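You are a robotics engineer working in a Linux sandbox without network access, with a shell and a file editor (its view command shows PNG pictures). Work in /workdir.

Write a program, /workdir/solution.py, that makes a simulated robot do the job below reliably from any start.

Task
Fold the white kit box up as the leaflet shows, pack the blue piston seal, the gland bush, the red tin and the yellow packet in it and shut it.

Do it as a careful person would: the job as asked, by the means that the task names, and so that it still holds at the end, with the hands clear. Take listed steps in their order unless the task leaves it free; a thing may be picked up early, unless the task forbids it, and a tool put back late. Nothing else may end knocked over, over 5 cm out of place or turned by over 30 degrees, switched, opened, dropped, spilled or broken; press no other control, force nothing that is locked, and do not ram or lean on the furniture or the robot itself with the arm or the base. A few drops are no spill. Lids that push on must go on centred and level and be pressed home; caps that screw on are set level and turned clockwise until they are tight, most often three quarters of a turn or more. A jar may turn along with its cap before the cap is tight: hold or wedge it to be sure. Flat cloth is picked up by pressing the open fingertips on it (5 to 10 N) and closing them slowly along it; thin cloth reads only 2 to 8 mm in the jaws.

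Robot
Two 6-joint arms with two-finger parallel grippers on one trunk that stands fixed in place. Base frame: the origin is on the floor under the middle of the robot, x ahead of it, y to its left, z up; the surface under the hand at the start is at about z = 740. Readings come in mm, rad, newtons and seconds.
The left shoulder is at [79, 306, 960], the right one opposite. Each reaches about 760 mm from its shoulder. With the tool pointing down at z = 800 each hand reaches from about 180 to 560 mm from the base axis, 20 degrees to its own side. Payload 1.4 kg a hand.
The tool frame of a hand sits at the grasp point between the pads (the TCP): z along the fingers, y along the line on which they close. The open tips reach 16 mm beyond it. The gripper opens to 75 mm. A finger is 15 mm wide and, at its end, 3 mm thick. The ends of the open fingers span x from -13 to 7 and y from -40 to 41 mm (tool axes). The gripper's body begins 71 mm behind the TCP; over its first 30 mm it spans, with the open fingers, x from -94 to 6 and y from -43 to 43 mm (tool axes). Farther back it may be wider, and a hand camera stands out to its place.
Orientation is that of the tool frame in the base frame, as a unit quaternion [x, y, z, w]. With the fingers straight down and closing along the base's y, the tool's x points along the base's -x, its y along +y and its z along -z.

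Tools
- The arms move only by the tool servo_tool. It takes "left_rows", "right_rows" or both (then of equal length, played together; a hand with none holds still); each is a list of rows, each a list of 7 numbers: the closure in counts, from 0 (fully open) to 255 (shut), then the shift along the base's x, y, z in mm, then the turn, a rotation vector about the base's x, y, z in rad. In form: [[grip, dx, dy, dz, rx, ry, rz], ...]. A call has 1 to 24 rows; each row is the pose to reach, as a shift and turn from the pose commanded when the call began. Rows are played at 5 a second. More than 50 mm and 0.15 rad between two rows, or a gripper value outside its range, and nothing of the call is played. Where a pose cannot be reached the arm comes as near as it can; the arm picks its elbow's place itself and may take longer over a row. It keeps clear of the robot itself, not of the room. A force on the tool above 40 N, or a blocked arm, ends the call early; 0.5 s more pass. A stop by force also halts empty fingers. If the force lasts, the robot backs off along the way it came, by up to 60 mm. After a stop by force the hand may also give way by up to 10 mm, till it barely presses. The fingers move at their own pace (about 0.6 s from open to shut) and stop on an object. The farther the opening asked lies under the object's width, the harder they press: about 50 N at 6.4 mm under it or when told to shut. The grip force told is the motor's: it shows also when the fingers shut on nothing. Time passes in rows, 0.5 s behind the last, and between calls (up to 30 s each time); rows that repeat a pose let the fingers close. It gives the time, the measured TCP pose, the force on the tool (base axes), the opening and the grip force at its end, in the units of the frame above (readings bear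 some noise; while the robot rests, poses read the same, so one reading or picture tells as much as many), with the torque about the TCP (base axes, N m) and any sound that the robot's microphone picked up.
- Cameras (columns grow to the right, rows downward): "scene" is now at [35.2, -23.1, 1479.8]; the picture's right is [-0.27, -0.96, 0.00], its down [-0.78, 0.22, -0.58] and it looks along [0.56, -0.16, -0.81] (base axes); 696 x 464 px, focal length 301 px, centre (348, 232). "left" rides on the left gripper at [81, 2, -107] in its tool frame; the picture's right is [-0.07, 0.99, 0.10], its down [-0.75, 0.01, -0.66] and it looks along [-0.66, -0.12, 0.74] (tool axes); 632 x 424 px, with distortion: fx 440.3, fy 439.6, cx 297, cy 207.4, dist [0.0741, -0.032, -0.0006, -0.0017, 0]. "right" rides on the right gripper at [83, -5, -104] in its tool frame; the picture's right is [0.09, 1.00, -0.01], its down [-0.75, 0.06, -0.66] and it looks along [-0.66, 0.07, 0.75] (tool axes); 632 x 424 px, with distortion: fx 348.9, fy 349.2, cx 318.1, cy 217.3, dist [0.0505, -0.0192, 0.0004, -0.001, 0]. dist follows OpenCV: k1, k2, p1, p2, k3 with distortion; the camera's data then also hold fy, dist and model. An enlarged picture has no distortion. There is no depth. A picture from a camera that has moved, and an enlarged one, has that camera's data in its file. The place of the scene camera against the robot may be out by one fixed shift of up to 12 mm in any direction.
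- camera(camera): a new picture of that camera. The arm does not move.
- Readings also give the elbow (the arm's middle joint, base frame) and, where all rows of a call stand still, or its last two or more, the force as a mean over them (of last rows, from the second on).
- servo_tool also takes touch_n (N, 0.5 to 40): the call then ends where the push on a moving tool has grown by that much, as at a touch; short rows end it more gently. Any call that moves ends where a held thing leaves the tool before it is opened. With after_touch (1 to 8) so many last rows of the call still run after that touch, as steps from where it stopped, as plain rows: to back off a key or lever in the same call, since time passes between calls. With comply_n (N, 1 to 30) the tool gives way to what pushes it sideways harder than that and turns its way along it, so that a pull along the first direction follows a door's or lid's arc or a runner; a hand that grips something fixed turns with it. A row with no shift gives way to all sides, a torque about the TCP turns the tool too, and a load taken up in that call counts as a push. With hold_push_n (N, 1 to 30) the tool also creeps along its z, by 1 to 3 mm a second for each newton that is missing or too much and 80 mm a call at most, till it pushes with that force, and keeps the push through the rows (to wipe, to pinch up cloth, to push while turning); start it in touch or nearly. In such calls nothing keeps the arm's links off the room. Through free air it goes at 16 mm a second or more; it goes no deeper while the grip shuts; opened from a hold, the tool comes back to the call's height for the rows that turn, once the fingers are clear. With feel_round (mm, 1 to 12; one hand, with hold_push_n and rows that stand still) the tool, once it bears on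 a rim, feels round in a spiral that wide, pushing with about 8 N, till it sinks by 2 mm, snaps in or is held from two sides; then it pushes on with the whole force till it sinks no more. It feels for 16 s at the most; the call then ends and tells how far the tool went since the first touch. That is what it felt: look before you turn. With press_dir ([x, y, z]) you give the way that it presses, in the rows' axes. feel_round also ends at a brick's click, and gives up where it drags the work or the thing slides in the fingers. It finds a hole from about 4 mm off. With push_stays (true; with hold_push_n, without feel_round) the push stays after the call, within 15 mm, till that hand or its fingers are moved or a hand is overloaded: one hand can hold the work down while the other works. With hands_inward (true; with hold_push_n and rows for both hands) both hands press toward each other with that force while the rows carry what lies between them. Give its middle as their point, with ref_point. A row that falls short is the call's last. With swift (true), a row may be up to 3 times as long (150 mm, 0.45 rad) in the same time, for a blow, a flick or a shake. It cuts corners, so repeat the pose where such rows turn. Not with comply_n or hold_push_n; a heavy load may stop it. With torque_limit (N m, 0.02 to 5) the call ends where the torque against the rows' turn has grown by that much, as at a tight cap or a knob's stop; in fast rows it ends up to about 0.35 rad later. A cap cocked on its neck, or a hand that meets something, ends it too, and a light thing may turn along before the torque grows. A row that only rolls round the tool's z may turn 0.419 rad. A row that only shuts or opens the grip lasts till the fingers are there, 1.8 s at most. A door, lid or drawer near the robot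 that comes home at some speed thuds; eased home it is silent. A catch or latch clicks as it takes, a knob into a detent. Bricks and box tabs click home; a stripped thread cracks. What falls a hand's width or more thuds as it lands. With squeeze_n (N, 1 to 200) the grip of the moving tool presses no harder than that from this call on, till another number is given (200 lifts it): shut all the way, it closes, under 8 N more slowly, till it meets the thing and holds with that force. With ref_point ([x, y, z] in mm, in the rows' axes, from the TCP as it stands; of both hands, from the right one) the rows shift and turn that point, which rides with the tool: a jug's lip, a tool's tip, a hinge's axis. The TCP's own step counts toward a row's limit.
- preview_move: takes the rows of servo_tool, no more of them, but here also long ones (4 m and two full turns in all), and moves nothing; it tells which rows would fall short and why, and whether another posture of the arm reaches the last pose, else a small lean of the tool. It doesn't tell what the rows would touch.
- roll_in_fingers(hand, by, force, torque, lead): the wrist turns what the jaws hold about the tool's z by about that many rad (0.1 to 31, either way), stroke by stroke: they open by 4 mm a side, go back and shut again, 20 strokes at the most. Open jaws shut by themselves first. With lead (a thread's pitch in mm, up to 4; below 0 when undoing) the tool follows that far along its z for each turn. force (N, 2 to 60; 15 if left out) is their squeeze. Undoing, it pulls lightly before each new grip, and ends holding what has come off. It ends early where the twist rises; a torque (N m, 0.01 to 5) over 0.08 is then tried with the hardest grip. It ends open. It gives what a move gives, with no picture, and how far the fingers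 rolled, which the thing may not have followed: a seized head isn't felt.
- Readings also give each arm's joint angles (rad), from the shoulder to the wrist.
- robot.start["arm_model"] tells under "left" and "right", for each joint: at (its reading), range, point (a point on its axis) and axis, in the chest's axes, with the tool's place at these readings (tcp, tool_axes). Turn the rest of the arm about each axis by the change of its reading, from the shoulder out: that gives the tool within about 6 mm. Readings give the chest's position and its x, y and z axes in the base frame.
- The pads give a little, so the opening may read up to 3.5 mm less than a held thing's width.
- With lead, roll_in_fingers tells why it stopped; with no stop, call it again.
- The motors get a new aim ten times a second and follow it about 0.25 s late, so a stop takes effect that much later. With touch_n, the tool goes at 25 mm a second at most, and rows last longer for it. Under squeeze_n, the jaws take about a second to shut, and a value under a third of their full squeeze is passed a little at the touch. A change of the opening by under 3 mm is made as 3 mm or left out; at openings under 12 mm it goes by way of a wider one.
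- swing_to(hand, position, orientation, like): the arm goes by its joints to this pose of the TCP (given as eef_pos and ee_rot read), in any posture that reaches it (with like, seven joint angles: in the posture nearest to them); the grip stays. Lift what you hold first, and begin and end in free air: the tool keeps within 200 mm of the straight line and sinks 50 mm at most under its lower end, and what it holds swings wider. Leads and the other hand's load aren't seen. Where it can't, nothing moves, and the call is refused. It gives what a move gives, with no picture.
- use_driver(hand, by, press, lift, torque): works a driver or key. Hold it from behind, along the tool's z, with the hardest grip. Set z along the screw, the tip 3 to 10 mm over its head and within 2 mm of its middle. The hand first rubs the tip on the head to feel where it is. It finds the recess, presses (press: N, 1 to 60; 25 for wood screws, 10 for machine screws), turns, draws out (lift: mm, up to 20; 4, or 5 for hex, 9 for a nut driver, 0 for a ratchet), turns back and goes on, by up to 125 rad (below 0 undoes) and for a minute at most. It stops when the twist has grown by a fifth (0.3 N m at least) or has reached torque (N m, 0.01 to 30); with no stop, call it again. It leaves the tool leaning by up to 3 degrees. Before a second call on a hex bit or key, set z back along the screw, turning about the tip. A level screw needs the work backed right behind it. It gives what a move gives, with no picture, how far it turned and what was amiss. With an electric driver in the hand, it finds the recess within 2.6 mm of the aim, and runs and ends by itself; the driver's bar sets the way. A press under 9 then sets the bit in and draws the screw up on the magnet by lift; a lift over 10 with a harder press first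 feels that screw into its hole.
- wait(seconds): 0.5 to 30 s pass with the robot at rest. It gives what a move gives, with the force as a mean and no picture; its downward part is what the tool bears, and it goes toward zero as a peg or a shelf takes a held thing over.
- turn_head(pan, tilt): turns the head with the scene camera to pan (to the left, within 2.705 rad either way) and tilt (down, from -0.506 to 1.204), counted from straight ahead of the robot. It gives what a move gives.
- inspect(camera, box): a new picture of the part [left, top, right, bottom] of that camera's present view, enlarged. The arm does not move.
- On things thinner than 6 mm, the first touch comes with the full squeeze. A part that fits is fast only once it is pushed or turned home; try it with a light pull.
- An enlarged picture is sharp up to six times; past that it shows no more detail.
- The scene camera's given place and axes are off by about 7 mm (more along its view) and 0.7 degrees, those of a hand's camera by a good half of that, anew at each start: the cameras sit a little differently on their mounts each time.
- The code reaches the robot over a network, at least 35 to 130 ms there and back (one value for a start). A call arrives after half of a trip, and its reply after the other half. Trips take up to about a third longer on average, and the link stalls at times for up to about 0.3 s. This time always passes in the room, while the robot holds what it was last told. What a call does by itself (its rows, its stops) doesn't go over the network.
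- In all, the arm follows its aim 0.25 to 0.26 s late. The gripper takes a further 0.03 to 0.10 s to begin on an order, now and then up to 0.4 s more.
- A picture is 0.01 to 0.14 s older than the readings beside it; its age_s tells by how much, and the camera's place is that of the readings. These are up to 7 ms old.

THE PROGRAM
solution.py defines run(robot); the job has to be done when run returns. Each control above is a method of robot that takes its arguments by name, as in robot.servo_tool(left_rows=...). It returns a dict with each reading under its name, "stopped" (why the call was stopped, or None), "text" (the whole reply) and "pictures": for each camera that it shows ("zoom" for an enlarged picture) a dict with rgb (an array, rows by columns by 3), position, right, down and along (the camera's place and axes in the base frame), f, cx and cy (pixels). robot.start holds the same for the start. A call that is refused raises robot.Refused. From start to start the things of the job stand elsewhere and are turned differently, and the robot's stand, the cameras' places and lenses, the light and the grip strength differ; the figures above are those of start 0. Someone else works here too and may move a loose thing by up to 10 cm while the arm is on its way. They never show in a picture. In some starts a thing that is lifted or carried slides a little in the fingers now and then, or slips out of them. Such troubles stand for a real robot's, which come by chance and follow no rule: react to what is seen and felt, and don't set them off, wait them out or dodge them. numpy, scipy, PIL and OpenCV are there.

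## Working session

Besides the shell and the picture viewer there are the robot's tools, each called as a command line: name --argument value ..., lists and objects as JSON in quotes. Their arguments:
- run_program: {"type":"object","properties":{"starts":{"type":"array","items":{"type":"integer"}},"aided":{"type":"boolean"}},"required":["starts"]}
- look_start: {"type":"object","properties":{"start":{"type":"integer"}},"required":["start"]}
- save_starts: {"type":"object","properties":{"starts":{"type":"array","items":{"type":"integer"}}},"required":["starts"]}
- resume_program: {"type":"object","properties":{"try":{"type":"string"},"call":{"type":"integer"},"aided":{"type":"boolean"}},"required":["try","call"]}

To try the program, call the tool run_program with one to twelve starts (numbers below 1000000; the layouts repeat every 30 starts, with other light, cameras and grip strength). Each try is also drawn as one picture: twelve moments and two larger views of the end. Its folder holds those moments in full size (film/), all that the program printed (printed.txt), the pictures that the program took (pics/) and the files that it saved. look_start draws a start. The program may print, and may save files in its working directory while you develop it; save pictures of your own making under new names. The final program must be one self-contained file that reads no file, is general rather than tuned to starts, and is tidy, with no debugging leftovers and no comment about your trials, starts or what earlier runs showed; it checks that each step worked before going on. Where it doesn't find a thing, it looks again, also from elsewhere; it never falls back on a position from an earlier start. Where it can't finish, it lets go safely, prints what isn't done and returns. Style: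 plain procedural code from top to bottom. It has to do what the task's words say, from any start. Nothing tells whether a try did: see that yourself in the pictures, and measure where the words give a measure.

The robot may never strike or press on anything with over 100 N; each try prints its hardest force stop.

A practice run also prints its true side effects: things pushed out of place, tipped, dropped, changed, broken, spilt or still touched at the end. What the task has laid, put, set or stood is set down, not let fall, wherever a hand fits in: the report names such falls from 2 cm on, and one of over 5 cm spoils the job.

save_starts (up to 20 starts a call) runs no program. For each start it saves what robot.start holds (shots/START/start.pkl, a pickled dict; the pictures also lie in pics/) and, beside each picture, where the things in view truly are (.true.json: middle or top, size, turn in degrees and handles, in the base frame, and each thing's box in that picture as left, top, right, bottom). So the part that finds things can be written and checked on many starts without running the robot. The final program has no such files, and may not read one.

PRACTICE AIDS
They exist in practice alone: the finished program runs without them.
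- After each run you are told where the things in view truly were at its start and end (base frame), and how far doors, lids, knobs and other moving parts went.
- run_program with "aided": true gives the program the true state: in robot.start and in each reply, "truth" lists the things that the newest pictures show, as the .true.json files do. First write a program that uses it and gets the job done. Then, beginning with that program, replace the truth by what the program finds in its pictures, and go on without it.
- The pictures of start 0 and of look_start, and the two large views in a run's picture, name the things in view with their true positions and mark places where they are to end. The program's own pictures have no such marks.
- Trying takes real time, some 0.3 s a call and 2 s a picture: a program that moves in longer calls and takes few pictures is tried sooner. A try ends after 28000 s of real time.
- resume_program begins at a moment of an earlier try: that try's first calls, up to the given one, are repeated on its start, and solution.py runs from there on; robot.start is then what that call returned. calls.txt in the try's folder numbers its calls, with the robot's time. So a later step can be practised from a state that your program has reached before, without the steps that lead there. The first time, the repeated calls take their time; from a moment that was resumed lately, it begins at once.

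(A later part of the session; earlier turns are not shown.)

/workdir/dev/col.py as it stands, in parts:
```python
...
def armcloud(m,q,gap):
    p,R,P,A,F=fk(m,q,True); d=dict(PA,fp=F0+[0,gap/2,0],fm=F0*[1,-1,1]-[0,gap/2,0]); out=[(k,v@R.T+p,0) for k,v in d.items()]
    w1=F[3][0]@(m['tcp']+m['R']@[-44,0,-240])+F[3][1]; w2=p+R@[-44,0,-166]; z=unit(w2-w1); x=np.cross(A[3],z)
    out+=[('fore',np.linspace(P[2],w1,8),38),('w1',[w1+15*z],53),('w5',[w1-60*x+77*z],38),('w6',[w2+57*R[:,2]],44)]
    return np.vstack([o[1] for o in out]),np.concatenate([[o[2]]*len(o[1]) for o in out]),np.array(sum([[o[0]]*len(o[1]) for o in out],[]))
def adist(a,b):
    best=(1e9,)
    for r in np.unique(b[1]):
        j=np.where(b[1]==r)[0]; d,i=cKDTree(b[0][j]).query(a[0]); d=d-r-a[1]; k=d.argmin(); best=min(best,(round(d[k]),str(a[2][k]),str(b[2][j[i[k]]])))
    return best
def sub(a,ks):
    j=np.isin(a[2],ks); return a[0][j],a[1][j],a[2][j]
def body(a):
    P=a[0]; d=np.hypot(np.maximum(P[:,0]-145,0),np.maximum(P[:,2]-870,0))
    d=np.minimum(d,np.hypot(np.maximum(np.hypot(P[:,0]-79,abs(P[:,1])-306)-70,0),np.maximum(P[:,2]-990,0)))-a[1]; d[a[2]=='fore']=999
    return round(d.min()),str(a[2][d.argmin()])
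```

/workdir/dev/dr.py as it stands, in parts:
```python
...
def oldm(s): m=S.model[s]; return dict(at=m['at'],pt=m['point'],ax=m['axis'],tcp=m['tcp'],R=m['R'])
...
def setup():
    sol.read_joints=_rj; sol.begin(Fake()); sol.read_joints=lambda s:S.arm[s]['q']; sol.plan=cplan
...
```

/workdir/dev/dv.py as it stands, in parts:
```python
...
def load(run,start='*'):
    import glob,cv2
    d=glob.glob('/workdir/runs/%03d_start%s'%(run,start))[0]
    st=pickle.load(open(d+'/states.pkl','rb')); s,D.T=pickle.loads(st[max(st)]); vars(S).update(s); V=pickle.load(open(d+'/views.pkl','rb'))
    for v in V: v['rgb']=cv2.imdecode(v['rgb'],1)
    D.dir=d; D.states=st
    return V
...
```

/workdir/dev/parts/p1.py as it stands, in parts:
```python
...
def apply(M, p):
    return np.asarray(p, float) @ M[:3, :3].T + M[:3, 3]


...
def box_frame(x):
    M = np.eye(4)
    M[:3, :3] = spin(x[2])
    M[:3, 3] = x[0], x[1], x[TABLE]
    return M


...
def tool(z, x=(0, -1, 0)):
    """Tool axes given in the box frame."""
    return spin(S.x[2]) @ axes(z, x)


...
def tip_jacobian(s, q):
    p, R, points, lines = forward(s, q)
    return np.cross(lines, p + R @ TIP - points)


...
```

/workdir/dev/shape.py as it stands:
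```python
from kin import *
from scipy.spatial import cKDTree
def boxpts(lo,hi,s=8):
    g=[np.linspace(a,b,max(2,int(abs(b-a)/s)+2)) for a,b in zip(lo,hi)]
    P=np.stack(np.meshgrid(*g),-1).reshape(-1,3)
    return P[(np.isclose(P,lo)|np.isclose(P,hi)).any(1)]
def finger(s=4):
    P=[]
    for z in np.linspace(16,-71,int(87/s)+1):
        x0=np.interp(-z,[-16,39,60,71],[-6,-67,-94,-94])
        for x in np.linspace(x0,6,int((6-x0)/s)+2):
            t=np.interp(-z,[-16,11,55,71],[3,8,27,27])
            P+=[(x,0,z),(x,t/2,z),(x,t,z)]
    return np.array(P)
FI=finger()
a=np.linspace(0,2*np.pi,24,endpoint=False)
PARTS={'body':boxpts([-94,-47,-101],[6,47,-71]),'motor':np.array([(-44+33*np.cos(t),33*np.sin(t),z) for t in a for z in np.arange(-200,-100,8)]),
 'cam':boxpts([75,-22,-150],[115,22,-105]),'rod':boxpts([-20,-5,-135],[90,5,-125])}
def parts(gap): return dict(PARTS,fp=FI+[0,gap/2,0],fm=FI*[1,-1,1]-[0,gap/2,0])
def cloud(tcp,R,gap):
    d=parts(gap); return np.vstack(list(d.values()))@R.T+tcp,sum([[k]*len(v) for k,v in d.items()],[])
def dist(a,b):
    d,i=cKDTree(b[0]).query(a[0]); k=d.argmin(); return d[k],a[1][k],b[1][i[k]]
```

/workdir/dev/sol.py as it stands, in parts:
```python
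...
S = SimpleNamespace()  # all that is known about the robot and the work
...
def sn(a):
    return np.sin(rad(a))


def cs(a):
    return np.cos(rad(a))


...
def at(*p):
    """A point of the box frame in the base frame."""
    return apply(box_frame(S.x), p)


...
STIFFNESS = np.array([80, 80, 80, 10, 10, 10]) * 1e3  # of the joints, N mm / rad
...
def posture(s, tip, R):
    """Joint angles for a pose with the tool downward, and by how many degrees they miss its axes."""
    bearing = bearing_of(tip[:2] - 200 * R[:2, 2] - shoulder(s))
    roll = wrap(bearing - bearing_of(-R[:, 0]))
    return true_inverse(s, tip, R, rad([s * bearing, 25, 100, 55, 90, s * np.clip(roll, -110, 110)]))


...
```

```bash
cd /workdir && cat runs/077_start14/log.txt | cut -c1-260; cat runs/076_start14/log.txt | cut -c1-260; cat dev/parts/p2.py
```

```text
7 50 3 in:-6,2.6,0 u7:-7,7.4,4 u9:-7,9.1,7 u10:-7,9.5,7 u11:-8,11.1,9 u12:-8,13.7,12 u12:-8,13.6,12 u12:-8,13.6,12 u12:-8,13.6,12 u12:-8,13.6,12 [442, -19, -96, 0] L89 LF-36 LB-36
7 50 3 in:-4,2.0,0 u7:-6,4.9,1 u9:-6,7.7,5 u11:-6,10.5,8 u12:-6,12.0,10 u12:-6,12.0,10 u12:-6,12.0,10 u12:-6,12.0,10 u12:-6,12.0,10 u12:-6,12.0,10 [442, -19, -96, 0] 
4 75 3 in:-4,1.4,0 u7:-5,3.4,0 u9:-5,7.1,5 u11:-5,11.1,9 u12:-6,11.7,11 u12:-6,11.7,11 u12:-6,11.7,11 u12:-6,11.7,11 u12:-6,11.7,11 u12:-6,11.7,11 [442, -19, -96, 0] 
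11 40 3 in:-6,3.2,-0 u7:-7,7.7,4 u9:-7,10.6,8 u10:-8,11.4,9 u11:-8,12.3,10 u11:-8,12.3,10 u11:-8,12.3,10 u11:-8,12.3,10 u11:-8,12.3,10 u11:-8,12.3,10 [442, -18, -96, 0] 
11 40 3 in:-4,2.4,-0 u7:-5,4.6,1 u9:-5,7.9,5 u11:-6,11.2,9 u12:-6,12.2,10 u12:-6,12.2,10 u12:-6,12.2,10 u12:-6,12.2,10 u12:-6,12.2,10 u12:-6,12.2,10 [442, -18, -96, 0] 
15 20 3 in:-4,2.2,0 u7:-5,5.6,2 u9:-5,6.3,3 u11:-5,9.5,7 u12:-6,11.1,8 u13:-6,13.4,11 u13:-6,13.6,11 u13:-6,13.6,11 u13:-6,13.5,11 u13:-6,13.5,11 [442, -18, -96, 0] 
7 50 3 in:-5,1.6,-0 u7:-4,5.4,3 u9:-4,8.0,6 u11:-5,11.0,10 u11:-5,10.7,10 u11:-5,10.7,10 u11:-5,10.7,10 u11:-5,10.7,10 u11:-5,10.7,10 u11:-5,10.7,10 [442, -17, -96, 0] 
383 end real148 t353 [442, -17, -96, 0] 
0.5290565490722656 ['stopped', 'text', 'every row is in reach', 'truth', 'pictures'] every row is in reach
0.1209561824798584 ['stopped', 'text', 'right hand would fall short', 'truth', 'pictures'] right hand would fall short: row 5, 6, 7, 8 (row 5: the arm would meet the other arm; short by 24.0 mm and 0.0 rad; no clear posture reaches the last pose from here)
15 20 7 t:9,1.7,0 d:10,0.3,0 4:8,1.0,0 8:-4,1.5,-0 12:-5,2.0,0 16:-7,2.3,0 u0:-8,3.5,0 u4:-8,4.4,0 u7:-8,4.9,0 u10:-63,30.8,0 [442, -14, -96, 0] L88 LF-35 LB-36
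15 20 3 t:6,1.6,-0 d:7,1.1,-0 4:-2,2.4,-0 8:-4,2.4,0 12:-6,3.0,0 u0:-6,3.5,0 u4:-6,4.2,0 u7:-7,5.1,1 u10:-7,7.7,4 [442, -14, -96, 0] 
10 40 7 t:9,1.4,1 d:10,-0.3,1 4:7,0.1,1 8:6,0.4,1 12:-6,1.2,1 16:-7,1.7,1 u0:-7,3.0,1 u4:-8,3.7,1 u7:-8,5.2,2 u10:-9,6.0,2 [442, -14, -96, 0] 
NOTE 226 right hand out of reach, approached as far as the arm can: row 1 (row 1: the arm would meet the other arm; short by 9.0 mm and 0.017 rad)
STUCK a hand fell short of its aim ['step', 'move']
226 end real58 t299 [442, -14, -96, 0] R4

# ---------------------------------------------------------------- seeing the box


def make_edges():
    """Points along all panel borders: panel, x, y, direction (2), and the crease's index in S.x (0: a cut edge)."""
    rows, labels = [], np.full((480, 280), -1, np.int16)
    for i, (name, (_, _, _, outline)) in enumerate(PANELS.items()):
        corners = np.array(outline, float)
        cv2.fillPoly(labels, [np.round(corners + [140, 180]).astype(np.int32)], i)
        for a, b in zip(corners, np.roll(corners, -1, 0)):
            crease = 0
            for other, (parent, point, axis, _) in PANELS.items():
                if parent and name in (other, parent) and abs((np.array([a, b]) - point) @ axis[::-1]).max() < .1:
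                    crease = FOLD[other]
            n = int(norm(b - a) / 4)
            rows += [(i, *(a + (b - a) * (k + .5) / n), *unit(b - a), crease) for k in range(n)]
    return np.array(rows), labels


EDGES, LABELS = make_edges()


def edge_points(x, eye):
    """Where the borders of the faces turned to the eye lie, their directions, and the way out of each face."""
    F = panel_frames(x)[EDGES[:, 0].astype(int)]
    P = np.einsum("nij,nj->ni", F[:, :3, :2], EDGES[:, 1:3]) + CARD * F[:, :3, 2] + F[:, :3, 3]
    D = np.einsum("nij,nj->ni", F[:, :3, :2], EDGES[:, 3:5])
    out = np.cross(D, F[:, :3, 2])
    face = np.sign(((eye - P) * F[:, :3, 2]).sum(1))[:, None]
    fold = np.clip(x[EDGES[:, 5].astype(int)] * (EDGES[:, 5] > 0) / 90, 0, 1)[:, None]
    return P + CARD * (face * F[:, :3, 2] - np.where(face > 0, 1, -.3) * fold * out), D, out


def arm_balls(s, own_camera=False):
    """Balls (x, y, z, radius) that cover an arm."""
    tip, R, joints = true_pose(s, read_joints(s))
    balls = [(-44, 0, -120, 62), (-44, 0, -170, 50), (-44, 0, -215, 52), (-44, 0, -255, 62)]
    if not own_camera:
        balls += [(95, 0, -143, 34), (55, 0, -146, 18), (25, 0, -146, 18)]
    for x, y, z, r in [(0, 2, -4, 9), (-4, 3, -15, 13), (-12, 4, -30, 21), (-8, 8, -50, 20), (-38, 8, -52, 24),
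                       (-12, 12, -76, 26), (-62, 12, -80, 32)]:
        balls += [(x, k * (y + gap(s) / 2), z, r) for k in (-1, 1)]
    balls = np.array(balls, float)
    balls[:, :3] = tip + balls[:, :3] @ R.T
    links = np.vstack([np.linspace(joints[1], joints[2], 8), np.linspace(joints[2], joints[3], 8)])
    wrist = balls[1, :3] - 60 * unit(np.cross(forward(s, read_joints(s))[3][3], R[:, 2]))
    return np.vstack([balls, np.c_[links, [66] * 16], [*wrist, 48]])


def hidden(view, eye, P):
    """Which points an arm or the trunk hides from the eye."""
    rays, centres = unit(P - eye), view["balls"][:, :3] - eye
    depth = rays @ centres.T
    near = (centres ** 2).sum(1) - depth ** 2 < view["balls"][:, 3] ** 2
    behind = (near & (depth > 0) & (depth < norm(P - eye, axis=1)[:, None])).any(1)
    return behind | (view["side"] == 0) & (eye[0] + rays[:, 0] / rays[:, 2] * (880 - eye[2]) < 165)


def picture_axes(picture):
    return Rotation.from_matrix(np.c_[picture["right"], picture["down"], picture["along"]]).as_matrix()


def camera_pose(view, x, wobble=None):
    """The true place and axes of the camera that took a view; its wobble is what is off in this view alone."""
    s, wobble = view["side"], view.get("wobble", np.zeros(6)) if wobble is None else wobble
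    if s:
        (tip, R, _), c = true_pose(s, view["q"], x), x[ARM[s]]
        eye, R = tip + R @ (S.mount[s][0] - TIP + c[11:14]), R @ rot(rad(c[14:17])) @ S.mount[s][1]
    else:
        eye, R = view["position"] + x[SCENE][:3], rot(rad(x[SCENE][3:])) @ view["axes"]
    return eye + wobble[:3], rot(rad(wobble[3:])) @ R


def project(view, eye, R, P):
    """The pixels of points; what lies behind or far beside the camera lands outside the picture."""
    D = (P - eye) @ R
    depth = np.maximum(D[..., 2], 1)
    x, y = D[..., 0] / depth, D[..., 1] / depth
    if "dist" in view:
        k1, k2, p1, p2 = view["dist"][:4]
        r = np.minimum(x * x + y * y, 2)
        k = 1 + k1 * r + k2 * r * r
        x, y = x * k + 2 * p1 * x * y + p2 * (r + 2 * x * x), y * k + p1 * (r + 2 * y * y) + 2 * p2 * x * y
    return np.stack([view["cx"] + view["f"] * x, view["cy"] + view.get("fy", view["f"]) * y], -1)


def in_picture(view, u, margin=5):
    return ((u > margin) & (u < np.array(view["rgb"].shape[1::-1]) - 1 - margin)).all(-1)


def take(s, points=None):
    """A view from a hand's camera or, for s = 0, from the scene camera, enlarged round the points if given."""
    name = HAND.get(s, "scene")
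    if points is None:
        view = dict(call("camera", camera=name)["pictures"][name])
    else:
        u = project(S.overview, *camera_pose(S.overview, S.x), points)
        size = np.array(S.overview["rgb"].shape[1::-1])
        half = size * np.clip(((np.ptp(u, axis=0) + 16) / size).max(), 1 / 6, .9) / 2
        middle = np.clip((u.min(0) + u.max(0)) / 2, half, size - half)
        view = dict(call("inspect", camera=name, box=np.r_[middle - half, middle + half].tolist())["pictures"]["zoom"])
    view.update(side=s, axes=picture_axes(view), balls=np.vstack([arm_balls(k, k == s) for k in HAND]))
    if s:
        R = view["axes"] @ S.mount[s][1].T
        view["q"] = inverse(s, view["position"] - R @ S.mount[s][0], R, read_joints(s))[0]
        view["load"] = norm(S.arm[s]["push"])
    return view


def channels(view):
    """How white and how warm each pixel is: shaded card can be as dark as the table, but not as coloured."""
    if "channels" not in view:
        rgb = cv2.GaussianBlur(view["rgb"].astype(np.float32), (0, 0), .9)
        view["channels"] = np.dstack([np.log(.7 * rgb.min(2) + .3 * rgb.mean(2) + 25),
                                      1.5 * np.log((rgb[..., 0] + 25) / (rgb[..., 2] + 25))])
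    return view["channels"]


def edge_maps(view, slack):
    """For eight directions, how clearly an edge passes within slack pixels of each pixel (0 to 1)."""
    slack = max(1, int(round(slack)))
    if ("maps", slack) not in view:
        smooth = cv2.GaussianBlur(channels(view), (0, 0), 1)
        gx, gy = cv2.Sobel(smooth, -1, 1, 0) / 8, cv2.Sobel(smooth, -1, 0, 1) / 8
        grain, maps = 1.5 * np.median(np.hypot(gx, gy)[::4, ::4], (0, 1)), []
        for a in np.arange(8, dtype=np.float32) * 22.5:
            g = abs(gx * cs(a) + gy * sn(a)) - 1.2 * abs(gy * cs(a) - gx * sn(a)) - grain
            g = np.maximum(np.maximum(g[..., 0], g[..., 1]), 0)
            g = cv2.dilate(cv2.blur(g / (g + .008), (3, 3)), np.ones((2 * (slack // 2) + 1,) * 2))
            maps.append(cv2.GaussianBlur(g, (0, 0), slack / 2))
        view["maps", slack] = np.array(maps)
    return view["maps", slack]


def visible_edges(view, x, eye, R):
    """The edge points that the view should show: indices, points, image normals, and whether the cut face shows."""
    P, D, out = edge_points(x, eye)
    u = project(view, eye, R, P)
    crease = EDGES[:, 5].astype(int)
    k = np.flatnonzero(in_picture(view, u) & ((P - eye) @ R[:, 2] > 40) & ((crease == 0) | (x[crease] > 25)))
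    k = k[~hidden(view, eye, P[k])]
    for i, M in enumerate(np.linalg.inv(panel_frames(x))):
        a, b = apply(M, eye) - CARD * Z, apply(M, P[k]) - CARD * Z
        hit = a[:2] + (b[:, :2] - a[:2]) * (a[2] / (a[2] - b[:, 2] + 1e-9))[:, None]
        col, row = np.clip(hit + [140.5, 180.5], 0, [279, 479]).astype(int).T
        k = k[(LABELS[row, col] != i) | (b[:, 2] * np.sign(a[2]) > -.5)]
    t = unit(project(view, eye, R, P[k] + D[k]) - u[k])
    n = np.c_[t[:, 1], -t[:, 0]]
    n *= np.where(((project(view, eye, R, P[k] + out[k]) - u[k]) * n).sum(1) < 0, -1, 1)[:, None]
    return k, P[k], n, (crease[k] == 0) & ((unit(eye - P[k]) * out[k]).sum(1) > .15)


def pixels_per_mm(view):
    return view["f"] / norm(view["position"] - at(0, 30, 20))


def support(view, x, slack, motions=None, panels=None):
    """How well a view's edges bear out the state x (slack in mm), for each rigid motion of the box."""
    eye, R = camera_pose(view, x)
    k, P, n, _ = visible_edges(view, x, eye, R)
    weight = np.where(EDGES[k, 5] > 0, .5, 1)
    if panels is not None:
        keep = np.isin(EDGES[k, 0], panels)
        crowding = np.exp((unit(P[keep] - eye) @ unit(P - eye).T - 1) * ((P - eye) ** 2).sum(1) / 2.5 ** 2).sum(1)
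        P, n, weight = P[keep], n[keep], 1 / crowding
    maps = edge_maps(view, slack * pixels_per_mm(view))
    way = np.round(np.arctan2(n[:, 1], n[:, 0]) / np.pi * 8).astype(int) % 8
    P = P[None] if motions is None else P @ motions[:, :3, :3].transpose(0, 2, 1) + motions[:, None, :3, 3]
    u = project(view, eye, R, P)
    inside = in_picture(view, u, 1)
    u = np.where(inside[..., None], u + .5, 0).astype(int)
    return ((maps[way, u[..., 1], u[..., 0]] - .25) * inside) @ weight


def measure_edges(view, x, eye, R, reach):
    """Find the picture's edge near each visible edge point: indices, pixels, normals, found."""
    k, P, n, cut = visible_edges(view, x, eye, R)
    u, steps = project(view, eye, R, P), np.arange(-reach - 1.5, reach + 1.6, .5)
    U = u[:, None, None] + steps[:, None, None] * n[:, None, None] \
        + np.array([-3, -1, 1, 3])[:, None] * (n @ [[0, 1], [-1, 0]])[:, None, None]
    white, warm = (map_coordinates(channels(view)[..., i], [U[..., 1], U[..., 0]], order=1, mode="nearest") for i in (0, 1))
    v = np.exp(white).mean(2)
    drop = (v[:, :-2] - v[:, 2:]) / v.max(1, keepdims=True, initial=1)
    flat = (P[:, 2] < x[TABLE] + 4) & (EDGES[k, 5] == 0)
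    warming = (warm[:, 2:] - warm[:, :-2]).mean(2) * .7 * ~flat[:, None]
    drop = np.where((cut | flat)[:, None], drop + warming, np.hypot(drop, warming))
    rows = np.arange(len(k))
    j = (drop * (1 - .5 * (steps[1:-1] / (reach + 1)) ** 2))[:, 1:-1].argmax(1) + 1
    a, b, c = drop[rows, j - 1], drop[rows, j], drop[rows, j + 1]
    offset = steps[j + 1] + .5 * np.clip(.5 * (a - c) / (a - 2 * b + c - 1e-9), -1, 1)
    return k, u + offset[:, None] * n, n, (b > .012) & (b >= a) & (b >= c)


def refine(views, x, cov, reaches=(4, 3, 2, 1.2, 1.2), start=None, play=.5):
    """Fit the state to the views' edges (reaches in mm). Gives the state, its covariance and the share that fits."""
    n, prior = len(x), np.r_[x, np.zeros(6 * len(views))]
    wobble = [(play + .15 * v["load"] if v["side"] else .05) * np.array([1, 1, 1, .3, .3, .3]) for v in views]
    P = np.diag(np.r_[np.zeros(n), np.concatenate(wobble) ** 2])
    P[:n, :n] = cov
    y = np.concatenate([x if start is None else start] + [v.get("wobble", np.zeros(6)) for v in views])
    loose = [i for i in range(SCENE.start) if cov[i, i] > 0]
    for reach in reaches:
        H, g, shown, fitting = np.zeros_like(P), np.zeros(len(y)), np.zeros(len(NAMES)), np.zeros(len(NAMES))
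        for i, view in enumerate(views):
            own = slice(n + 6 * i, n + 6 * i + 6)
            view["wobble"] = y[own]
            eye, R = camera_pose(view, y)
            pixels = max(2, reach * pixels_per_mm(view))
            k, seen, normal, found = measure_edges(view, y, eye, R, pixels)
            points = edge_points(y, eye)[0][k]
            miss = ((seen - project(view, eye, R, points)) * normal).sum(1)
            J = np.zeros((len(k), len(y)))
            for j in loose + list(np.r_[ARM.get(view["side"], SCENE), own]):
                z = y + .01 * (np.arange(len(y)) == j)
                if j in loose:
                    u = project(view, eye, R, edge_points(z, eye)[0][k])
                else:
                    u = project(view, *camera_pose(view, z, z[own]), points)
                J[:, j] = (miss - ((seen - u) * normal).sum(1)) / .01
            weight = found * (abs(J).max(1, initial=0) < 200) * np.where(EDGES[k, 5] > 0, .1, .5) \
                / (1 + (miss / (.3 * pixels)) ** 2)
            H += J.T @ (J * weight[:, None])
            g += J.T @ (weight * (miss + J @ (y - prior)))
            panel, cut = EDGES[k, 0].astype(int), EDGES[k, 5] == 0
            shown += np.bincount(panel, cut, len(NAMES))
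            fitting += np.bincount(panel, cut & found & (abs(miss) < .7 * pixels), len(NAMES))
        after = np.linalg.solve(np.eye(len(y)) + P @ H, P)
        y = prior + after @ g
    return y[:n], (after + after.T)[:n, :n] / 2, fitting.sum() / (shown.sum() + 10)


def loosen(spreads):
    """The covariance with the given entries of the state set free again."""
    cov = S.cov.copy()
    for i, spread in spreads.items():
        cov[i], cov[:, i] = 0, 0
        cov[i, i] = spread ** 2
    return cov


def seek_pose(views, x, shift, turn, step):
    """The state with the box moved to where the views show it, at most shift mm and turn degrees away."""
    shifts = np.arange(-shift, shift + .1, step)
    shifts = np.stack(np.meshgrid(shifts, shifts), -1).reshape(-1, 2)
    motions = np.tile(np.eye(4), (len(shifts), 1, 1))
    motions[:, :2, 3] = shifts
    best = -np.inf, x
    for a in np.arange(-turn, turn + .1, step / 2):
        y = x.copy()
        y[2] += a
        score = sum(support(view, y, step, motions) for view in views)
        y[:2] += shifts[score.argmax()]
        best = max(best, (score.max(), y), key=lambda b: b[0])
    return best[1]


def seek_angle(views, x, name, low, high):
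    """The state with one fold at the angle that the views show. A box on its lid rocks with its back wall."""
    family = [name]
    for other, panel in PANELS.items():
        family += [other] * (panel[0] in family)
    tried = np.tile(x, (int((high - low) / (1 if name in ("back", "lid") else 2.5)) + 1, 1))
    tried[:, FOLD[name]] = np.linspace(low, high, len(tried))
    if name == "back" and x[ROCK]:
        tried[:, ROCK], family = tried[:, FOLD[name]], NAMES
    scores = [sum(support(view, y, 2, panels=[NAMES.index(k) for k in family])[0] for view in views) for y in tried]
    return tried[np.argmax(scores - .3 * np.linspace(-1, 1, len(tried)) ** 2)]


GRID = 4  # mm a pixel in the plan of the table
PLAN = np.stack(np.meshgrid(np.arange(100, 900, GRID), np.arange(-680, 680, GRID), indexing="ij"), -1)


def plan_view(view, xy, height):
    """The view's colours at the given places on a level plane, and where it shows that plane."""
    eye, R = camera_pose(view, S.x)
    P = np.concatenate([xy, np.full(xy.shape[:2] + (1,), S.x[TABLE] + height)], -1)
    u = project(view, eye, R, P).astype(np.float32)
    shows = in_picture(view, u, 1) & ((P - eye) @ R[:, 2] > 30)
    shows[shows] = ~hidden(view, eye, P[shows])
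    return cv2.remap(view["rgb"].astype(np.float32), u[..., 0], u[..., 1], cv2.INTER_LINEAR), shows


def find_blank(view):
    """The state with the flat blank where its outline shows best, anywhere on the table."""
    rgb, shows = plan_view(view, PLAN, 2)
    white = cv2.GaussianBlur(np.log(rgb.min(2) + 25), (0, 0), 1.6)
    g = np.stack(np.gradient(white), -1)
    g = (g / (norm(g, axis=2, keepdims=True) + .01) * shows[..., None]).astype(np.float32)
    g, cut = np.pad(g, ((40, 40), (0, 0), (0, 0))), EDGES[EDGES[:, 5] == 0]
    best = -np.inf, None
    for yaw in range(-180, 180, 3):
        R, pattern = spin(yaw)[:2, :2], np.zeros((129, 129, 2), np.float32)
        pattern[tuple(np.round((cut[:, 1:3] - [0, 60]) @ R.T / GRID + 64).astype(int).T)] = \
            (cut[:, [4, 3]] * [-1, 1]) @ R.T
        score = cv2.matchTemplate(g, pattern, cv2.TM_CCORR)
        i, j = np.unravel_index(score.argmax(), score.shape)
        best = max(best, (score.max(), [*(PLAN[i + 24, j + 64] - R @ [0, 60]), yaw]), key=lambda b: b[0])
    return np.r_[best[1], S.x[3:]]
```

```bash
cd /workdir && cat dev/col.py dev/dr.py; python3 dev/lg.py 75 18 0 | cut -c1-1500
```

```text
from shape import *
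import shape
PA={k:v[::3] for k,v in PARTS.items()}; F0=FI[::4]
def armcloud(m,q,gap):
    p,R,P,A,F=fk(m,q,True); d=dict(PA,fp=F0+[0,gap/2,0],fm=F0*[1,-1,1]-[0,gap/2,0]); out=[(k,v@R.T+p,0) for k,v in d.items()]
    w1=F[3][0]@(m['tcp']+m['R']@[-44,0,-240])+F[3][1]; w2=p+R@[-44,0,-166]; z=unit(w2-w1); x=np.cross(A[3],z)
    out+=[('fore',np.linspace(P[2],w1,8),38),('w1',[w1+15*z],53),('w5',[w1-60*x+77*z],38),('w6',[w2+57*R[:,2]],44)]
    return np.vstack([o[1] for o in out]),np.concatenate([[o[2]]*len(o[1]) for o in out]),np.array(sum([[o[0]]*len(o[1]) for o in out],[]))
def adist(a,b):
    best=(1e9,)
    for r in np.unique(b[1]):
        j=np.where(b[1]==r)[0]; d,i=cKDTree(b[0][j]).query(a[0]); d=d-r-a[1]; k=d.argmin(); best=min(best,(round(d[k]),str(a[2][k]),str(b[2][j[i[k]]])))
    return best
def sub(a,ks):
    j=np.isin(a[2],ks); return a[0][j],a[1][j],a[2][j]
def body(a):
    P=a[0]; d=np.hypot(np.maximum(P[:,0]-145,0),np.maximum(P[:,2]-870,0))
    d=np.minimum(d,np.hypot(np.maximum(np.hypot(P[:,0]-79,abs(P[:,1])-306)-70,0),np.maximum(P[:,2]-990,0)))-a[1]; d[a[2]=='fore']=999
    return round(d.min()),str(a[2][d.argmin()])
"""dry runs of the new lib"""
import sys,pickle,traceback; sys.path.insert(0,'/workdir/dev')
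import numpy as np, sol
from sol import *
from col import armcloud,adist,sub,body
np.set_printoptions(precision=1,suppress=True,linewidth=220)
W=[]
def oldm(s): m=S.model[s]; return dict(at=m['at'],pt=m['point'],ax=m['axis'],tcp=m['tcp'],R=m['R'])
def check(rows,every=3):
    tag=[x.name for x in traceback.extract_stack() if x.filename.endswith('sol.py') and x.name not in('go','move')][-1:]
    for i in sorted(set(range(0,len(rows),every))|{len(rows)-1}):
        st=rows[i]; qc={s:a['q']+tip_jacobian(s,a['q'])@a['push']/STIFFNESS for s,a in st.items()}
        C=[[armcloud(oldm(s),q[s],st[s]['gap']) for s in HAND] for q in ({s:st[s]['q'] for s in HAND},qc)]; ks=['w1','w5','w6','cam','fore']
        for kind,lim,v in [('real',15,adist(*C[0])),('cmd',18,adist(sub(C[1][0],ks),sub(C[1][1],ks))),('body',24,min(body(c) for c in C[1])),('low',30,min((round((c[0][:,2]-c[1])[c[2]==k].min()-S.x[3]),k) for c in C[0] for k in('cam','body','w5'))),
            ('joint',1,min((round(deg(np.minimum(qc[s]-S.model[s]['range'][0],S.model[s]['range'][1]-qc[s]))[j]),s,j) for s in HAND for j in range(6)))]:
            if v[0]<lim: W.append((''.join(tag),kind,v,i))
def report():
    B={}
    for t,k,v,i in W: B[t,k]=min(B.get((t,k),v+(i,)),v+(i,))
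    W.clear(); return ' ; '.join('%s %s %s'%(t,k,','.join(map(str,v))) for (t,k),v in B.items())
class Fake:
    def __init__(s): s.start=pickle.load(open('/workdir/shots/16/start.pkl','rb')); s.t=0
    def __getattr__(s,k):
        def f(**a):
            s.t+=.7+.2*len(a.get('left_rows',a.get('right_rows',[]))); return dict(s.start,stopped=None,text='')
        return f
_plan=sol.plan; _rj=sol.read_joints
def cplan(*a):
    r=_plan(*a); check(r); return r
def setup():
    sol.read_joints=_rj; sol.begin(Fake()); sol.read_joints=lambda s:S.arm[s]['q']; sol.plan=cplan
def attempt(f):
    try: f()
    except Stuck as e: W.append(([x.name for x in traceback.extract_tb(e.__traceback__) if x.name not in('go','move','plan','cplan')][-1],'IK',(str(e)[4:],),0))
    return report()
def front_lift(s): lift_edge(s,(s*48,-74,0),(0,-1,0),96,(s,0,0),13,3.5,28)
def tray():
    for s in (-1,1):
        hold(-s,-s*15,0,28); lift_edge(s,(s*86.5,0,0),(s,0,0),44.5,(0,-1,0),15,6.5,40); fold_side(s)
        if s<0: park(1)
    for s in (1,-1):
        hold(-s,-s*33,-15,16,turn=0); fold_ear(s,-1); fold_ear(s,1); nudge_side(s); park(-1)
def front(s=-1):
    hold(-s,-s*4,28,25,ahead=3); front_lift(s); raise_front(s); S.x[[FOLD['front'],FOLD['top']]]=43,25; roll_front(s); latch_front(s)
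def lid(s=1):
    S.x[FOLD['back']]=35; go(-s,(at(-s*45,-70,90),tool([s*.35,0,-1],[-s,0,0]))); tip_box(-s,S.x[:3]); raise_lid(s); twist_wings(s); hold(s,s*32,-15,20,30,5,70); twist_flap(-s)
def wings():
    S.x[FOLD['back']]=35; S.x[ROCK]=33
    lay_lid(1); fold_wing(-1); let_lid_up(1); park(1); lay_lid(-1); fold_wing(1); let_lid_up(-1); park(-1); set_tray_down(1)
def shut(s=-1): S.x[FOLD['back']]=35; shut_lid(s)
def test(f,pose):
    setup(); S.x[:3]=pose; sol.plan=_plan
    try: park(-1,1)
    except Stuck: return 'park'
    sol.plan=cplan; return attempt(f)
== start18 =[416 -159 -111]; place [420 -130 -102]; 26lt; pickg38; T 210 [432 -142 -102 ]; =[432 -136 -102]; D [420 -130 -102]; =[419 -127 -102]; 78:L0; 83:L3; 88:L35; 107:L89 LF-38 LB-38; 115:R2; 120:R44; 137:R90 RF-39 RB-39; 150:R90 RF90 RB89; 164:L97/90 LF98/91 LB89; 166:L97/90 LF98/91; 173:L97/90 LF98/90 T0 0.55; 175:L97/90 LF98/90 0.57; 181:L97/90 LF98/90 T0 0.55; 183:L97/90 LF98/90; 
  STOP 185 stopped in row 8 (right hand): the force on the tool passed its limit at 40 N (the readings are from after the
 ; 
  PRINT lift_front: stopped in row 8 (right hand): the force on the tool passed its limit at 40 N (the readings are from after the stop); the commanded 
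 ; 192:L97/89 LF98/90 T0 0.51; 194:L97/89 LF98/90; 200:L97/89 LF98/90 T0 0.57; 202:L97/89 LF98/90; 208:L97/89 LF98/90 T0; 210:L97/89 LF98/90; 216:L97/89 LF98/90 T0; 218:L97/89 LF98/90; 224:L97/89 LF98/90 T0; 226:L97/89 LF98/90; 232:L97/89 LF98/90 T0; 234:L97/89 LF98/90; 240:L97/89 LF98/90 T0 0.55; 
  PRINT Gave up because the front wall does not stay up. Not done: fold the box, pack the yellow packet, pack the blue piston seal, pack the gland bush,
 ; 246 end real535 t411 [516 -199 -136 0]
== start0 =[480 -205 45 ]; place [420 -100 -96]; pickg39; pickg48; D [499 -186 45]; =[514 -180 47]; T 210 [559 -160 -0]; =[594 -144 5]; pickg48; pickg40; D [434 -104 5]; =[446 -112 3]; T 210 [479 -120 -29]; =[526 -130 -21]; D [486 -190 -21]; =[484 -190 -22]; T -90 [400 -117 -59]; =[373 -101 -56]; D [453 -201 -56]; =[454 -199 -53]; T -90 [421 -77 -96 ]; =[412 -42 -91]; 
  STOP 147 stopped in row 9 (right hand): the force on the tool passed its limit at 40 N (the readings are from after the
 ; 
  PRINT advance_blank: stopped in row 9 (right hand): the force on the tool passed its limit at 40 N (the readings are from after the stop); the command
 ; =[412 -42 -91]; place [420 -100 -96]; D [412 -102 -91]; =[413 -107 -90]; T -90 [414 -90 -96 ]; =[411 -78 -93]; D [420 -100 -93]; =[423 -106 -93]; 209:L2; 214:L42; 232:L90 LF-39 LB-39; 240:R2; 245:R52; 263:R90 RF-39 RB-39; 276:R91 RF90 RB89; 290:L91 LF90 LB90; 299:T0; 307:F0/31 T50/1; 309:F0/31 T50/1; 310lt; 319:F43 T25/1 I0/21; 330lt; 332lt; 334lt; 336 roll_front t580 [439 -107 -96 0] L70 F88 T-3 I11; 337lt; 
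  PRINT Gave up because the box is not to be seen. Not done: fold the box, pack the yellow packet, pack the blue piston seal, pack the gland bush, pack 
 ; 363 end real771 t625 [424 -148 -114 0] L72 R72 LF78 RF76 F52 T3 I31
```

```bash
cd /workdir && cat > /tmp/c1.py <<'E'
import sys; sys.path.insert(0,'/workdir/dev')
from dr import *
import itertools
setup(); sol.plan=dr_plan=sol.plan
def q_for(s,tip,R):
    q,l=posture(s,tip,R); return q,l
res=[]
for lx,side_lean,hx,hy,out,ahead,turn in itertools.product([21,44],[0,8],[10,25],[-106],[38,46],[-12,0,8],[0,25,50,70]):
    worst=(999,); wb=999; low=999; ln=0
    for pose in [(430,0,-90),(420,-130,-102),(420,40,-84)]:
        S.x[:3]=pose; s=-1
        Rh=tool([s*sn(out),sn(ahead),-cs(out)],[-s*sn(turn),-cs(turn),0]); qh,l1=q_for(-s,at(-s*hx,hy,4),Rh)
        qhc=qh+tip_jacobian(-s,qh)@(-26*Z)/STIFFNESS
        R=tool([-s*sn(side_lean),sn(9),-cs(9)],(s,0,0))
        for y,z in [(-176+22,0),(-150+22,40)]:
            ql,l2=q_for(s,at(s*lx,y,z),R); ln=max(ln,l1,l2)
            A=armcloud(oldm(s),ql,44)
            for q in(qh,):
                B=armcloud(oldm(-s),q,0); worst=min(worst,adist(A,B)); wb=min(wb,body(A)[0],body(B)[0])
                low=min(low,min((B[0][:,2]-B[1])[B[2]==k].min()-S.x[3] for k in('cam','body','w5')))
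    res.append((worst,wb,round(low),round(ln),lx,side_lean,hx,hy,out,ahead,turn))
for lx in (21,44):
  for hx in (10,25):
    for r in sorted([r for r in res if r[4]==lx and r[6]==hx],key=lambda r:-r[0][0])[:5]: print(r)
E
time python3 /tmp/c1.py
```

```text
((12, 'fp', 'body'), 48, 17, 0, 21, 8, 10, -106, 46, -12, 0)
((12, 'fp', 'body'), 48, 28, 0, 21, 8, 10, -106, 46, -12, 25)
((8, 'fp', 'body'), 29, 31, 0, 21, 8, 10, -106, 46, 0, 0)
((5, 'fp', 'body'), 48, 28, 0, 21, 8, 10, -106, 38, -12, 0)
((4, 'fp', 'body'), 48, 30, 0, 21, 8, 10, -106, 46, -12, 50)
((22, 'fp', 'body'), 48, 17, 0, 21, 8, 25, -106, 46, -12, 0)
((12, 'fp', 'body'), 48, 28, 0, 21, 8, 25, -106, 46, -12, 25)
((10, 'fp', 'body'), 48, 28, 0, 21, 8, 25, -106, 38, -12, 0)
((10, 'fp', 'body'), 48, 30, 0, 21, 8, 25, -106, 46, -12, 50)
((9, 'fp', 'body'), 46, 28, 0, 21, 0, 25, -106, 46, -12, 25)
((26, 'fp', 'body'), 51, 17, 0, 44, 8, 10, -106, 46, -12, 0)
((18, 'fp', 'body'), 51, 30, 0, 44, 8, 10, -106, 46, -12, 50)
((16, 'fp', 'body'), 51, 28, 0, 44, 8, 10, -106, 46, -12, 25)
((13, 'fp', 'body'), 51, 17, 0, 44, 0, 10, -106, 46, -12, 0)
((13, 'fp', 'body'), 51, 28, 0, 44, 8, 10, -106, 38, -12, 0)
((33, 'fp', 'body'), 51, 17, 0, 44, 8, 25, -106, 46, -12, 0)
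((28, 'fp', 'body'), 51, 28, 0, 44, 8, 25, -106, 46, -12, 25)
((25, 'fp', 'body'), 51, 28, 0, 44, 8, 25, -106, 38, -12, 0)
((25, 'fp', 'body'), 51, 30, 0, 44, 8, 25, -106, 46, -12, 50)
((23, 'fp', 'body'), 51, 17, 0, 44, 0, 25, -106, 46, -12, 0)
real	0m5.599s
user	0m5.656s
sys	0m0.056s
```

```bash
cd /workdir && cat dev/shape.py | cut -c1-260; cat > /tmp/c1.py <<'E'
import sys; sys.path.insert(0,'/workdir/dev')
from dr import *
from scipy.spatial import cKDTree
import itertools
setup()
res=[]
walls=np.array([(k*x,-71,z) for k in(-1,1) for x in range(30,88,3) for z in range(0,44,3)]+[(k*86,y,z) for k in(-1,1) for y in range(-71,71,3) for z in range(0,46,3)],float)
for lx,side_lean,hx,hy,out,ahead,turn in itertools.product([44],[0,8],[15,25,40],[-108],[25,32,40,46],[-8,0,10],[0,25,50,70,90]):
    worst=(999,); wb=999; low=999; ln=0; ear=999;cm=999
    for pose in [(430,0,-90),(420,-130,-102),(420,40,-84)]:
        S.x[:3]=pose; s=-1
        Rh=tool([s*sn(out),sn(ahead),-cs(out)],[-s*sn(turn),-cs(turn),0]); qh,l1=posture(-s,at(-s*hx,hy,4),Rh)
        qhc=qh+tip_jacobian(-s,qh)@(-26*Z)/STIFFNESS
        R=tool([-s*sn(side_lean),sn(9),-cs(9)],(s,0,0)); B=armcloud(oldm(-s),qh,0); Bc=armcloud(oldm(-s),qhc,0)
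        ear=min(ear,(cKDTree(apply(box_frame(S.x),walls)).query(B[0])[0]-B[1]).min())
        for y,z in [(-176+22,0),(-150+22,40)]:
            ql,l2=posture(s,at(s*lx,y,z),R); ln=max(ln,l1,l2)
            A=armcloud(oldm(s),ql,44); ks=['w1','w5','w6','cam','fore']
            cm=min(cm,adist(sub(A,ks),sub(Bc,ks))[0])
            worst=min(worst,adist(A,B)); wb=min(wb,body(A)[0],body(Bc)[0])
            low=min(low,min((B[0][:,2]-B[1])[B[2]==k].min()-S.x[3] for k in('cam','body','w5')))
    res.append((worst,'cmd',cm,'ear',round(ear),'trunk',wb,'low',round(low),round(ln),'|',lx,side_lean,hx,hy,out,ahead,turn))
for sl in (0,8):
  for hx in (15,25,40):
    for r in sorted([r for r in res if r[-6]==sl and r[-5]==hx],key=lambda r:-min(r[0][0],r[2],2*r[4],r[6]-4,r[8]))[:4]: print(*r)
E
time python3 /tmp/c1.py
```

```text
from kin import *
from scipy.spatial import cKDTree
def boxpts(lo,hi,s=8):
    g=[np.linspace(a,b,max(2,int(abs(b-a)/s)+2)) for a,b in zip(lo,hi)]
    P=np.stack(np.meshgrid(*g),-1).reshape(-1,3)
    return P[(np.isclose(P,lo)|np.isclose(P,hi)).any(1)]
def finger(s=4):
    P=[]
    for z in np.linspace(16,-71,int(87/s)+1):
        x0=np.interp(-z,[-16,39,60,71],[-6,-67,-94,-94])
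        for x in np.linspace(x0,6,int((6-x0)/s)+2):
            t=np.interp(-z,[-16,11,55,71],[3,8,27,27])
            P+=[(x,0,z),(x,t/2,z),(x,t,z)]
    return np.array(P)
FI=finger()
a=np.linspace(0,2*np.pi,24,endpoint=False)
PARTS={'body':boxpts([-94,-47,-101],[6,47,-71]),'motor':np.array([(-44+33*np.cos(t),33*np.sin(t),z) for t in a for z in np.arange(-200,-100,8)]),
 'cam':boxpts([75,-22,-150],[115,22,-105]),'rod':boxpts([-20,-5,-135],[90,5,-125])}
def parts(gap): return dict(PARTS,fp=FI+[0,gap/2,0],fm=FI*[1,-1,1]-[0,gap/2,0])
def cloud(tcp,R,gap):
    d=parts(gap); return np.vstack(list(d.values()))@R.T+tcp,sum([[k]*len(v) for k,v in d.items()],[])
def dist(a,b):
    d,i=cKDTree(b[0]).query(a[0]); k=d.argmin(); return d[k],a[1][k],b[1][i[k]]
(5, 'fp', 'body') cmd 19 ear 2 trunk 31 low 32 0 | 44 0 15 -108 46 -8 50
(3, 'fp', 'body') cmd 11 ear 1 trunk 36 low 42 0 | 44 0 15 -108 32 -8 0
(7, 'fp', 'body') cmd 29 ear 1 trunk 33 low 31 0 | 44 0 15 -108 40 -8 0
(8, 'body', 'body') cmd 32 ear 1 trunk 30 low 30 0 | 44 0 15 -108 46 -8 25
(7, 'fp', 'body') cmd 26 ear 2 trunk 29 low 32 0 | 44 0 25 -108 46 -8 50
(4, 'fp', 'body') cmd 14 ear 2 trunk 37 low 14 0 | 44 0 25 -108 46 -8 70
(2, 'fp', 'body') cmd 18 ear 1 trunk 36 low 42 0 | 44 0 25 -108 32 -8 0
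(2, 'w5', 'w1') cmd 4 ear 1 trunk 35 low 51 0 | 44 0 25 -108 32 -8 25
(6, 'fp', 'body') cmd 20 ear 2 trunk 32 low 42 0 | 44 0 40 -108 40 -8 50
(18, 'fp', 'body') cmd 37 ear 2 trunk 29 low 32 0 | 44 0 40 -108 46 -8 50
(5, 'fp', 'body') cmd 26 ear 2 trunk 40 low 14 0 | 44 0 40 -108 46 -8 70
(10, 'fp', 'body') cmd 29 ear 1 trunk 35 low 42 0 | 44 0 40 -108 32 -8 0
(4, 'fp', 'body') cmd 22 ear 2 trunk 36 low 51 0 | 44 8 15 -108 32 -8 25
(5, 'fp', 'body') cmd 28 ear 2 trunk 35 low 42 0 | 44 8 15 -108 40 -8 50
(15, 'fp', 'body') cmd 46 ear 2 trunk 31 low 32 0 | 44 8 15 -108 46 -8 50
(3, 'fp', 'body') cmd 35 ear 2 trunk 37 low 14 0 | 44 8 15 -108 46 -8 70
(11, 'fp', 'body') cmd 35 ear 2 trunk 34 low 42 0 | 44 8 25 -108 40 -8 50
(20, 'fp', 'body') cmd 53 ear 2 trunk 29 low 32 0 | 44 8 25 -108 46 -8 50
(3, 'fp', 'body') cmd 16 ear 2 trunk 9 low 63 0 | 44 8 25 -108 25 0 0
(3, 'fp', 'body') cmd 42 ear 2 trunk 37 low 14 0 | 44 8 25 -108 46 -8 70
(8, 'fp', 'body') cmd 28 ear 2 trunk 8 low 63 0 | 44 8 40 -108 25 0 0
(7, 'fp', 'body') cmd 24 ear 2 trunk 40 low 53 0 | 44 8 40 -108 32 -8 50
(19, 'fp', 'body') cmd 47 ear 2 trunk 32 low 42 0 | 44 8 40 -108 40 -8 50
(27, 'fp', 'body') cmd 64 ear 2 trunk 29 low 32 0 | 44 8 40 -108 46 -8 50
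real	0m11.794s
user	0m11.920s
sys	0m0.048s
```

```bash
cd /workdir && sed -i 's/itertools.product(\[44\],\[0,8\],\[15,25,40\],\[-108\],\[25,32,40,46\],\[-8,0,10\],\[0,25,50,70,90\])/itertools.product([20,42],[0,10,20],[10,20],[-108],[32,40],[-25,-15],[0,25,50])/; s/for sl in (0,8):/for lx,sl in itertools.product([20,42],[0,10,20]):/; s/for hx in (15,25,40)/for hx in (10,20)/; s/if r\[-6\]==sl/if r[-7]==lx and r[-6]==sl/; s/2\*r\[4\],//; s/\[:4\]: print/[:2]: print/' /tmp/c1.py && python3 /tmp/c1.py; python3 -c "
import pickle
for n in (14,18): print(sorted(pickle.load(open(f'/workdir/runs/075_start{n}/states.pkl','rb'))))"; grep -n "calibrate\|look" runs/075_start14/log.txt | head -8 | cut -c1-100
```

```text
(7, 'fp', 'body') cmd 5 ear 1 trunk 46 low 26 0 | 20 0 10 -108 40 -25 25
(2, 'w5', 'cam') cmd 9 ear 0 trunk 46 low 22 0 | 20 0 10 -108 40 -15 0
(9, 'w5', 'cam') cmd 18 ear -10 trunk 46 low 9 0 | 20 0 20 -108 40 -25 0
(4, 'fp', 'body') cmd 4 ear 1 trunk 46 low 32 0 | 20 0 20 -108 40 -25 50
(12, 'body', 'cam') cmd 28 ear 1 trunk 48 low 19 0 | 20 10 10 -108 32 -25 0
(12, 'fp', 'body') cmd 23 ear 0 trunk 48 low 32 0 | 20 10 10 -108 40 -25 50
(19, 'fp', 'body') cmd 35 ear 0 trunk 48 low 19 0 | 20 10 20 -108 32 -25 0
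(17, 'fp', 'body') cmd 39 ear 1 trunk 48 low 26 0 | 20 10 20 -108 40 -25 25
(21, 'fp', 'body') cmd 57 ear 1 trunk 51 low 19 0 | 20 20 10 -108 32 -25 0
(18, 'fp', 'body') cmd 60 ear 1 trunk 51 low 26 0 | 20 20 10 -108 40 -25 25
(27, 'fp', 'body') cmd 68 ear 1 trunk 51 low 26 0 | 20 20 20 -108 40 -25 25
(22, 'fp', 'body') cmd 60 ear 1 trunk 51 low 32 0 | 20 20 20 -108 40 -25 50
(17, 'fp', 'body') cmd 30 ear -8 trunk 50 low 9 0 | 42 0 10 -108 40 -25 0
(8, 'fp', 'body') cmd 14 ear 0 trunk 50 low 32 0 | 42 0 10 -108 40 -25 50
(14, 'fp', 'body') cmd 29 ear 1 trunk 50 low 26 0 | 42 0 20 -108 40 -25 25
(11, 'fp', 'body') cmd 21 ear 1 trunk 50 low 32 0 | 42 0 20 -108 40 -25 50
(24, 'fp', 'body') cmd 52 ear 1 trunk 51 low 26 0 | 42 10 10 -108 40 -25 25
(20, 'fp', 'body') cmd 57 ear 0 trunk 51 low 22 0 | 42 10 10 -108 40 -15 0
(29, 'fp', 'body') cmd 59 ear 1 trunk 51 low 26 0 | 42 10 20 -108 40 -25 25
(26, 'fp', 'body') cmd 51 ear 1 trunk 51 low 32 0 | 42 10 20 -108 40 -25 50
(31, 'fp', 'body') cmd 71 ear 0 trunk 50 low 32 0 | 42 20 10 -108 40 -25 50
(26, 'fp', 'body') cmd 65 ear 2 trunk 50 low 33 0 | 42 20 10 -108 32 -25 25
(39, 'fp', 'body') cmd 79 ear 1 trunk 50 low 32 0 | 42 20 20 -108 40 -25 50
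(31, 'fp', 'body') cmd 86 ear 1 trunk 50 low 37 0 | 42 20 20 -108 40 -15 25
[93, 117, 119, 127, 129, 134, 139, 144, 149, 154, 175, 178, 183, 185, 190, 195, 197, 202, 207, 209, 214, 219, 221, 226, 231]
[47, 71, 73, 78, 83, 88, 107, 110, 115, 120, 137, 139, 150, 153, 164, 166, 173, 175, 181, 183, 192, 194, 200, 202, 208, 210, 216, 218, 224, 226, 232, 234, 240, 246]
17:117 calibrate t167 [-5.6 10.7  1.1 -2.3]
18:119 look t171 0.93 [-5.9 10.6  1.1]
21:127 look t184 0.95 [-5.5 11.   0.9] L0/0
22:129 look t188 0.93 [-5.5 10.9  0.9]
23:134 look t194 0.95 [-5.2 11.3  1.5] L0/0
24:139 look t202 0.96 [-5.1 11.   1.4] L0/0
25:144 look t209 0.96 [-5.8 10.6  1.1] L0/0
26:149 look t216 0.95 [-5.7 11.5  1. ] L2/2
```

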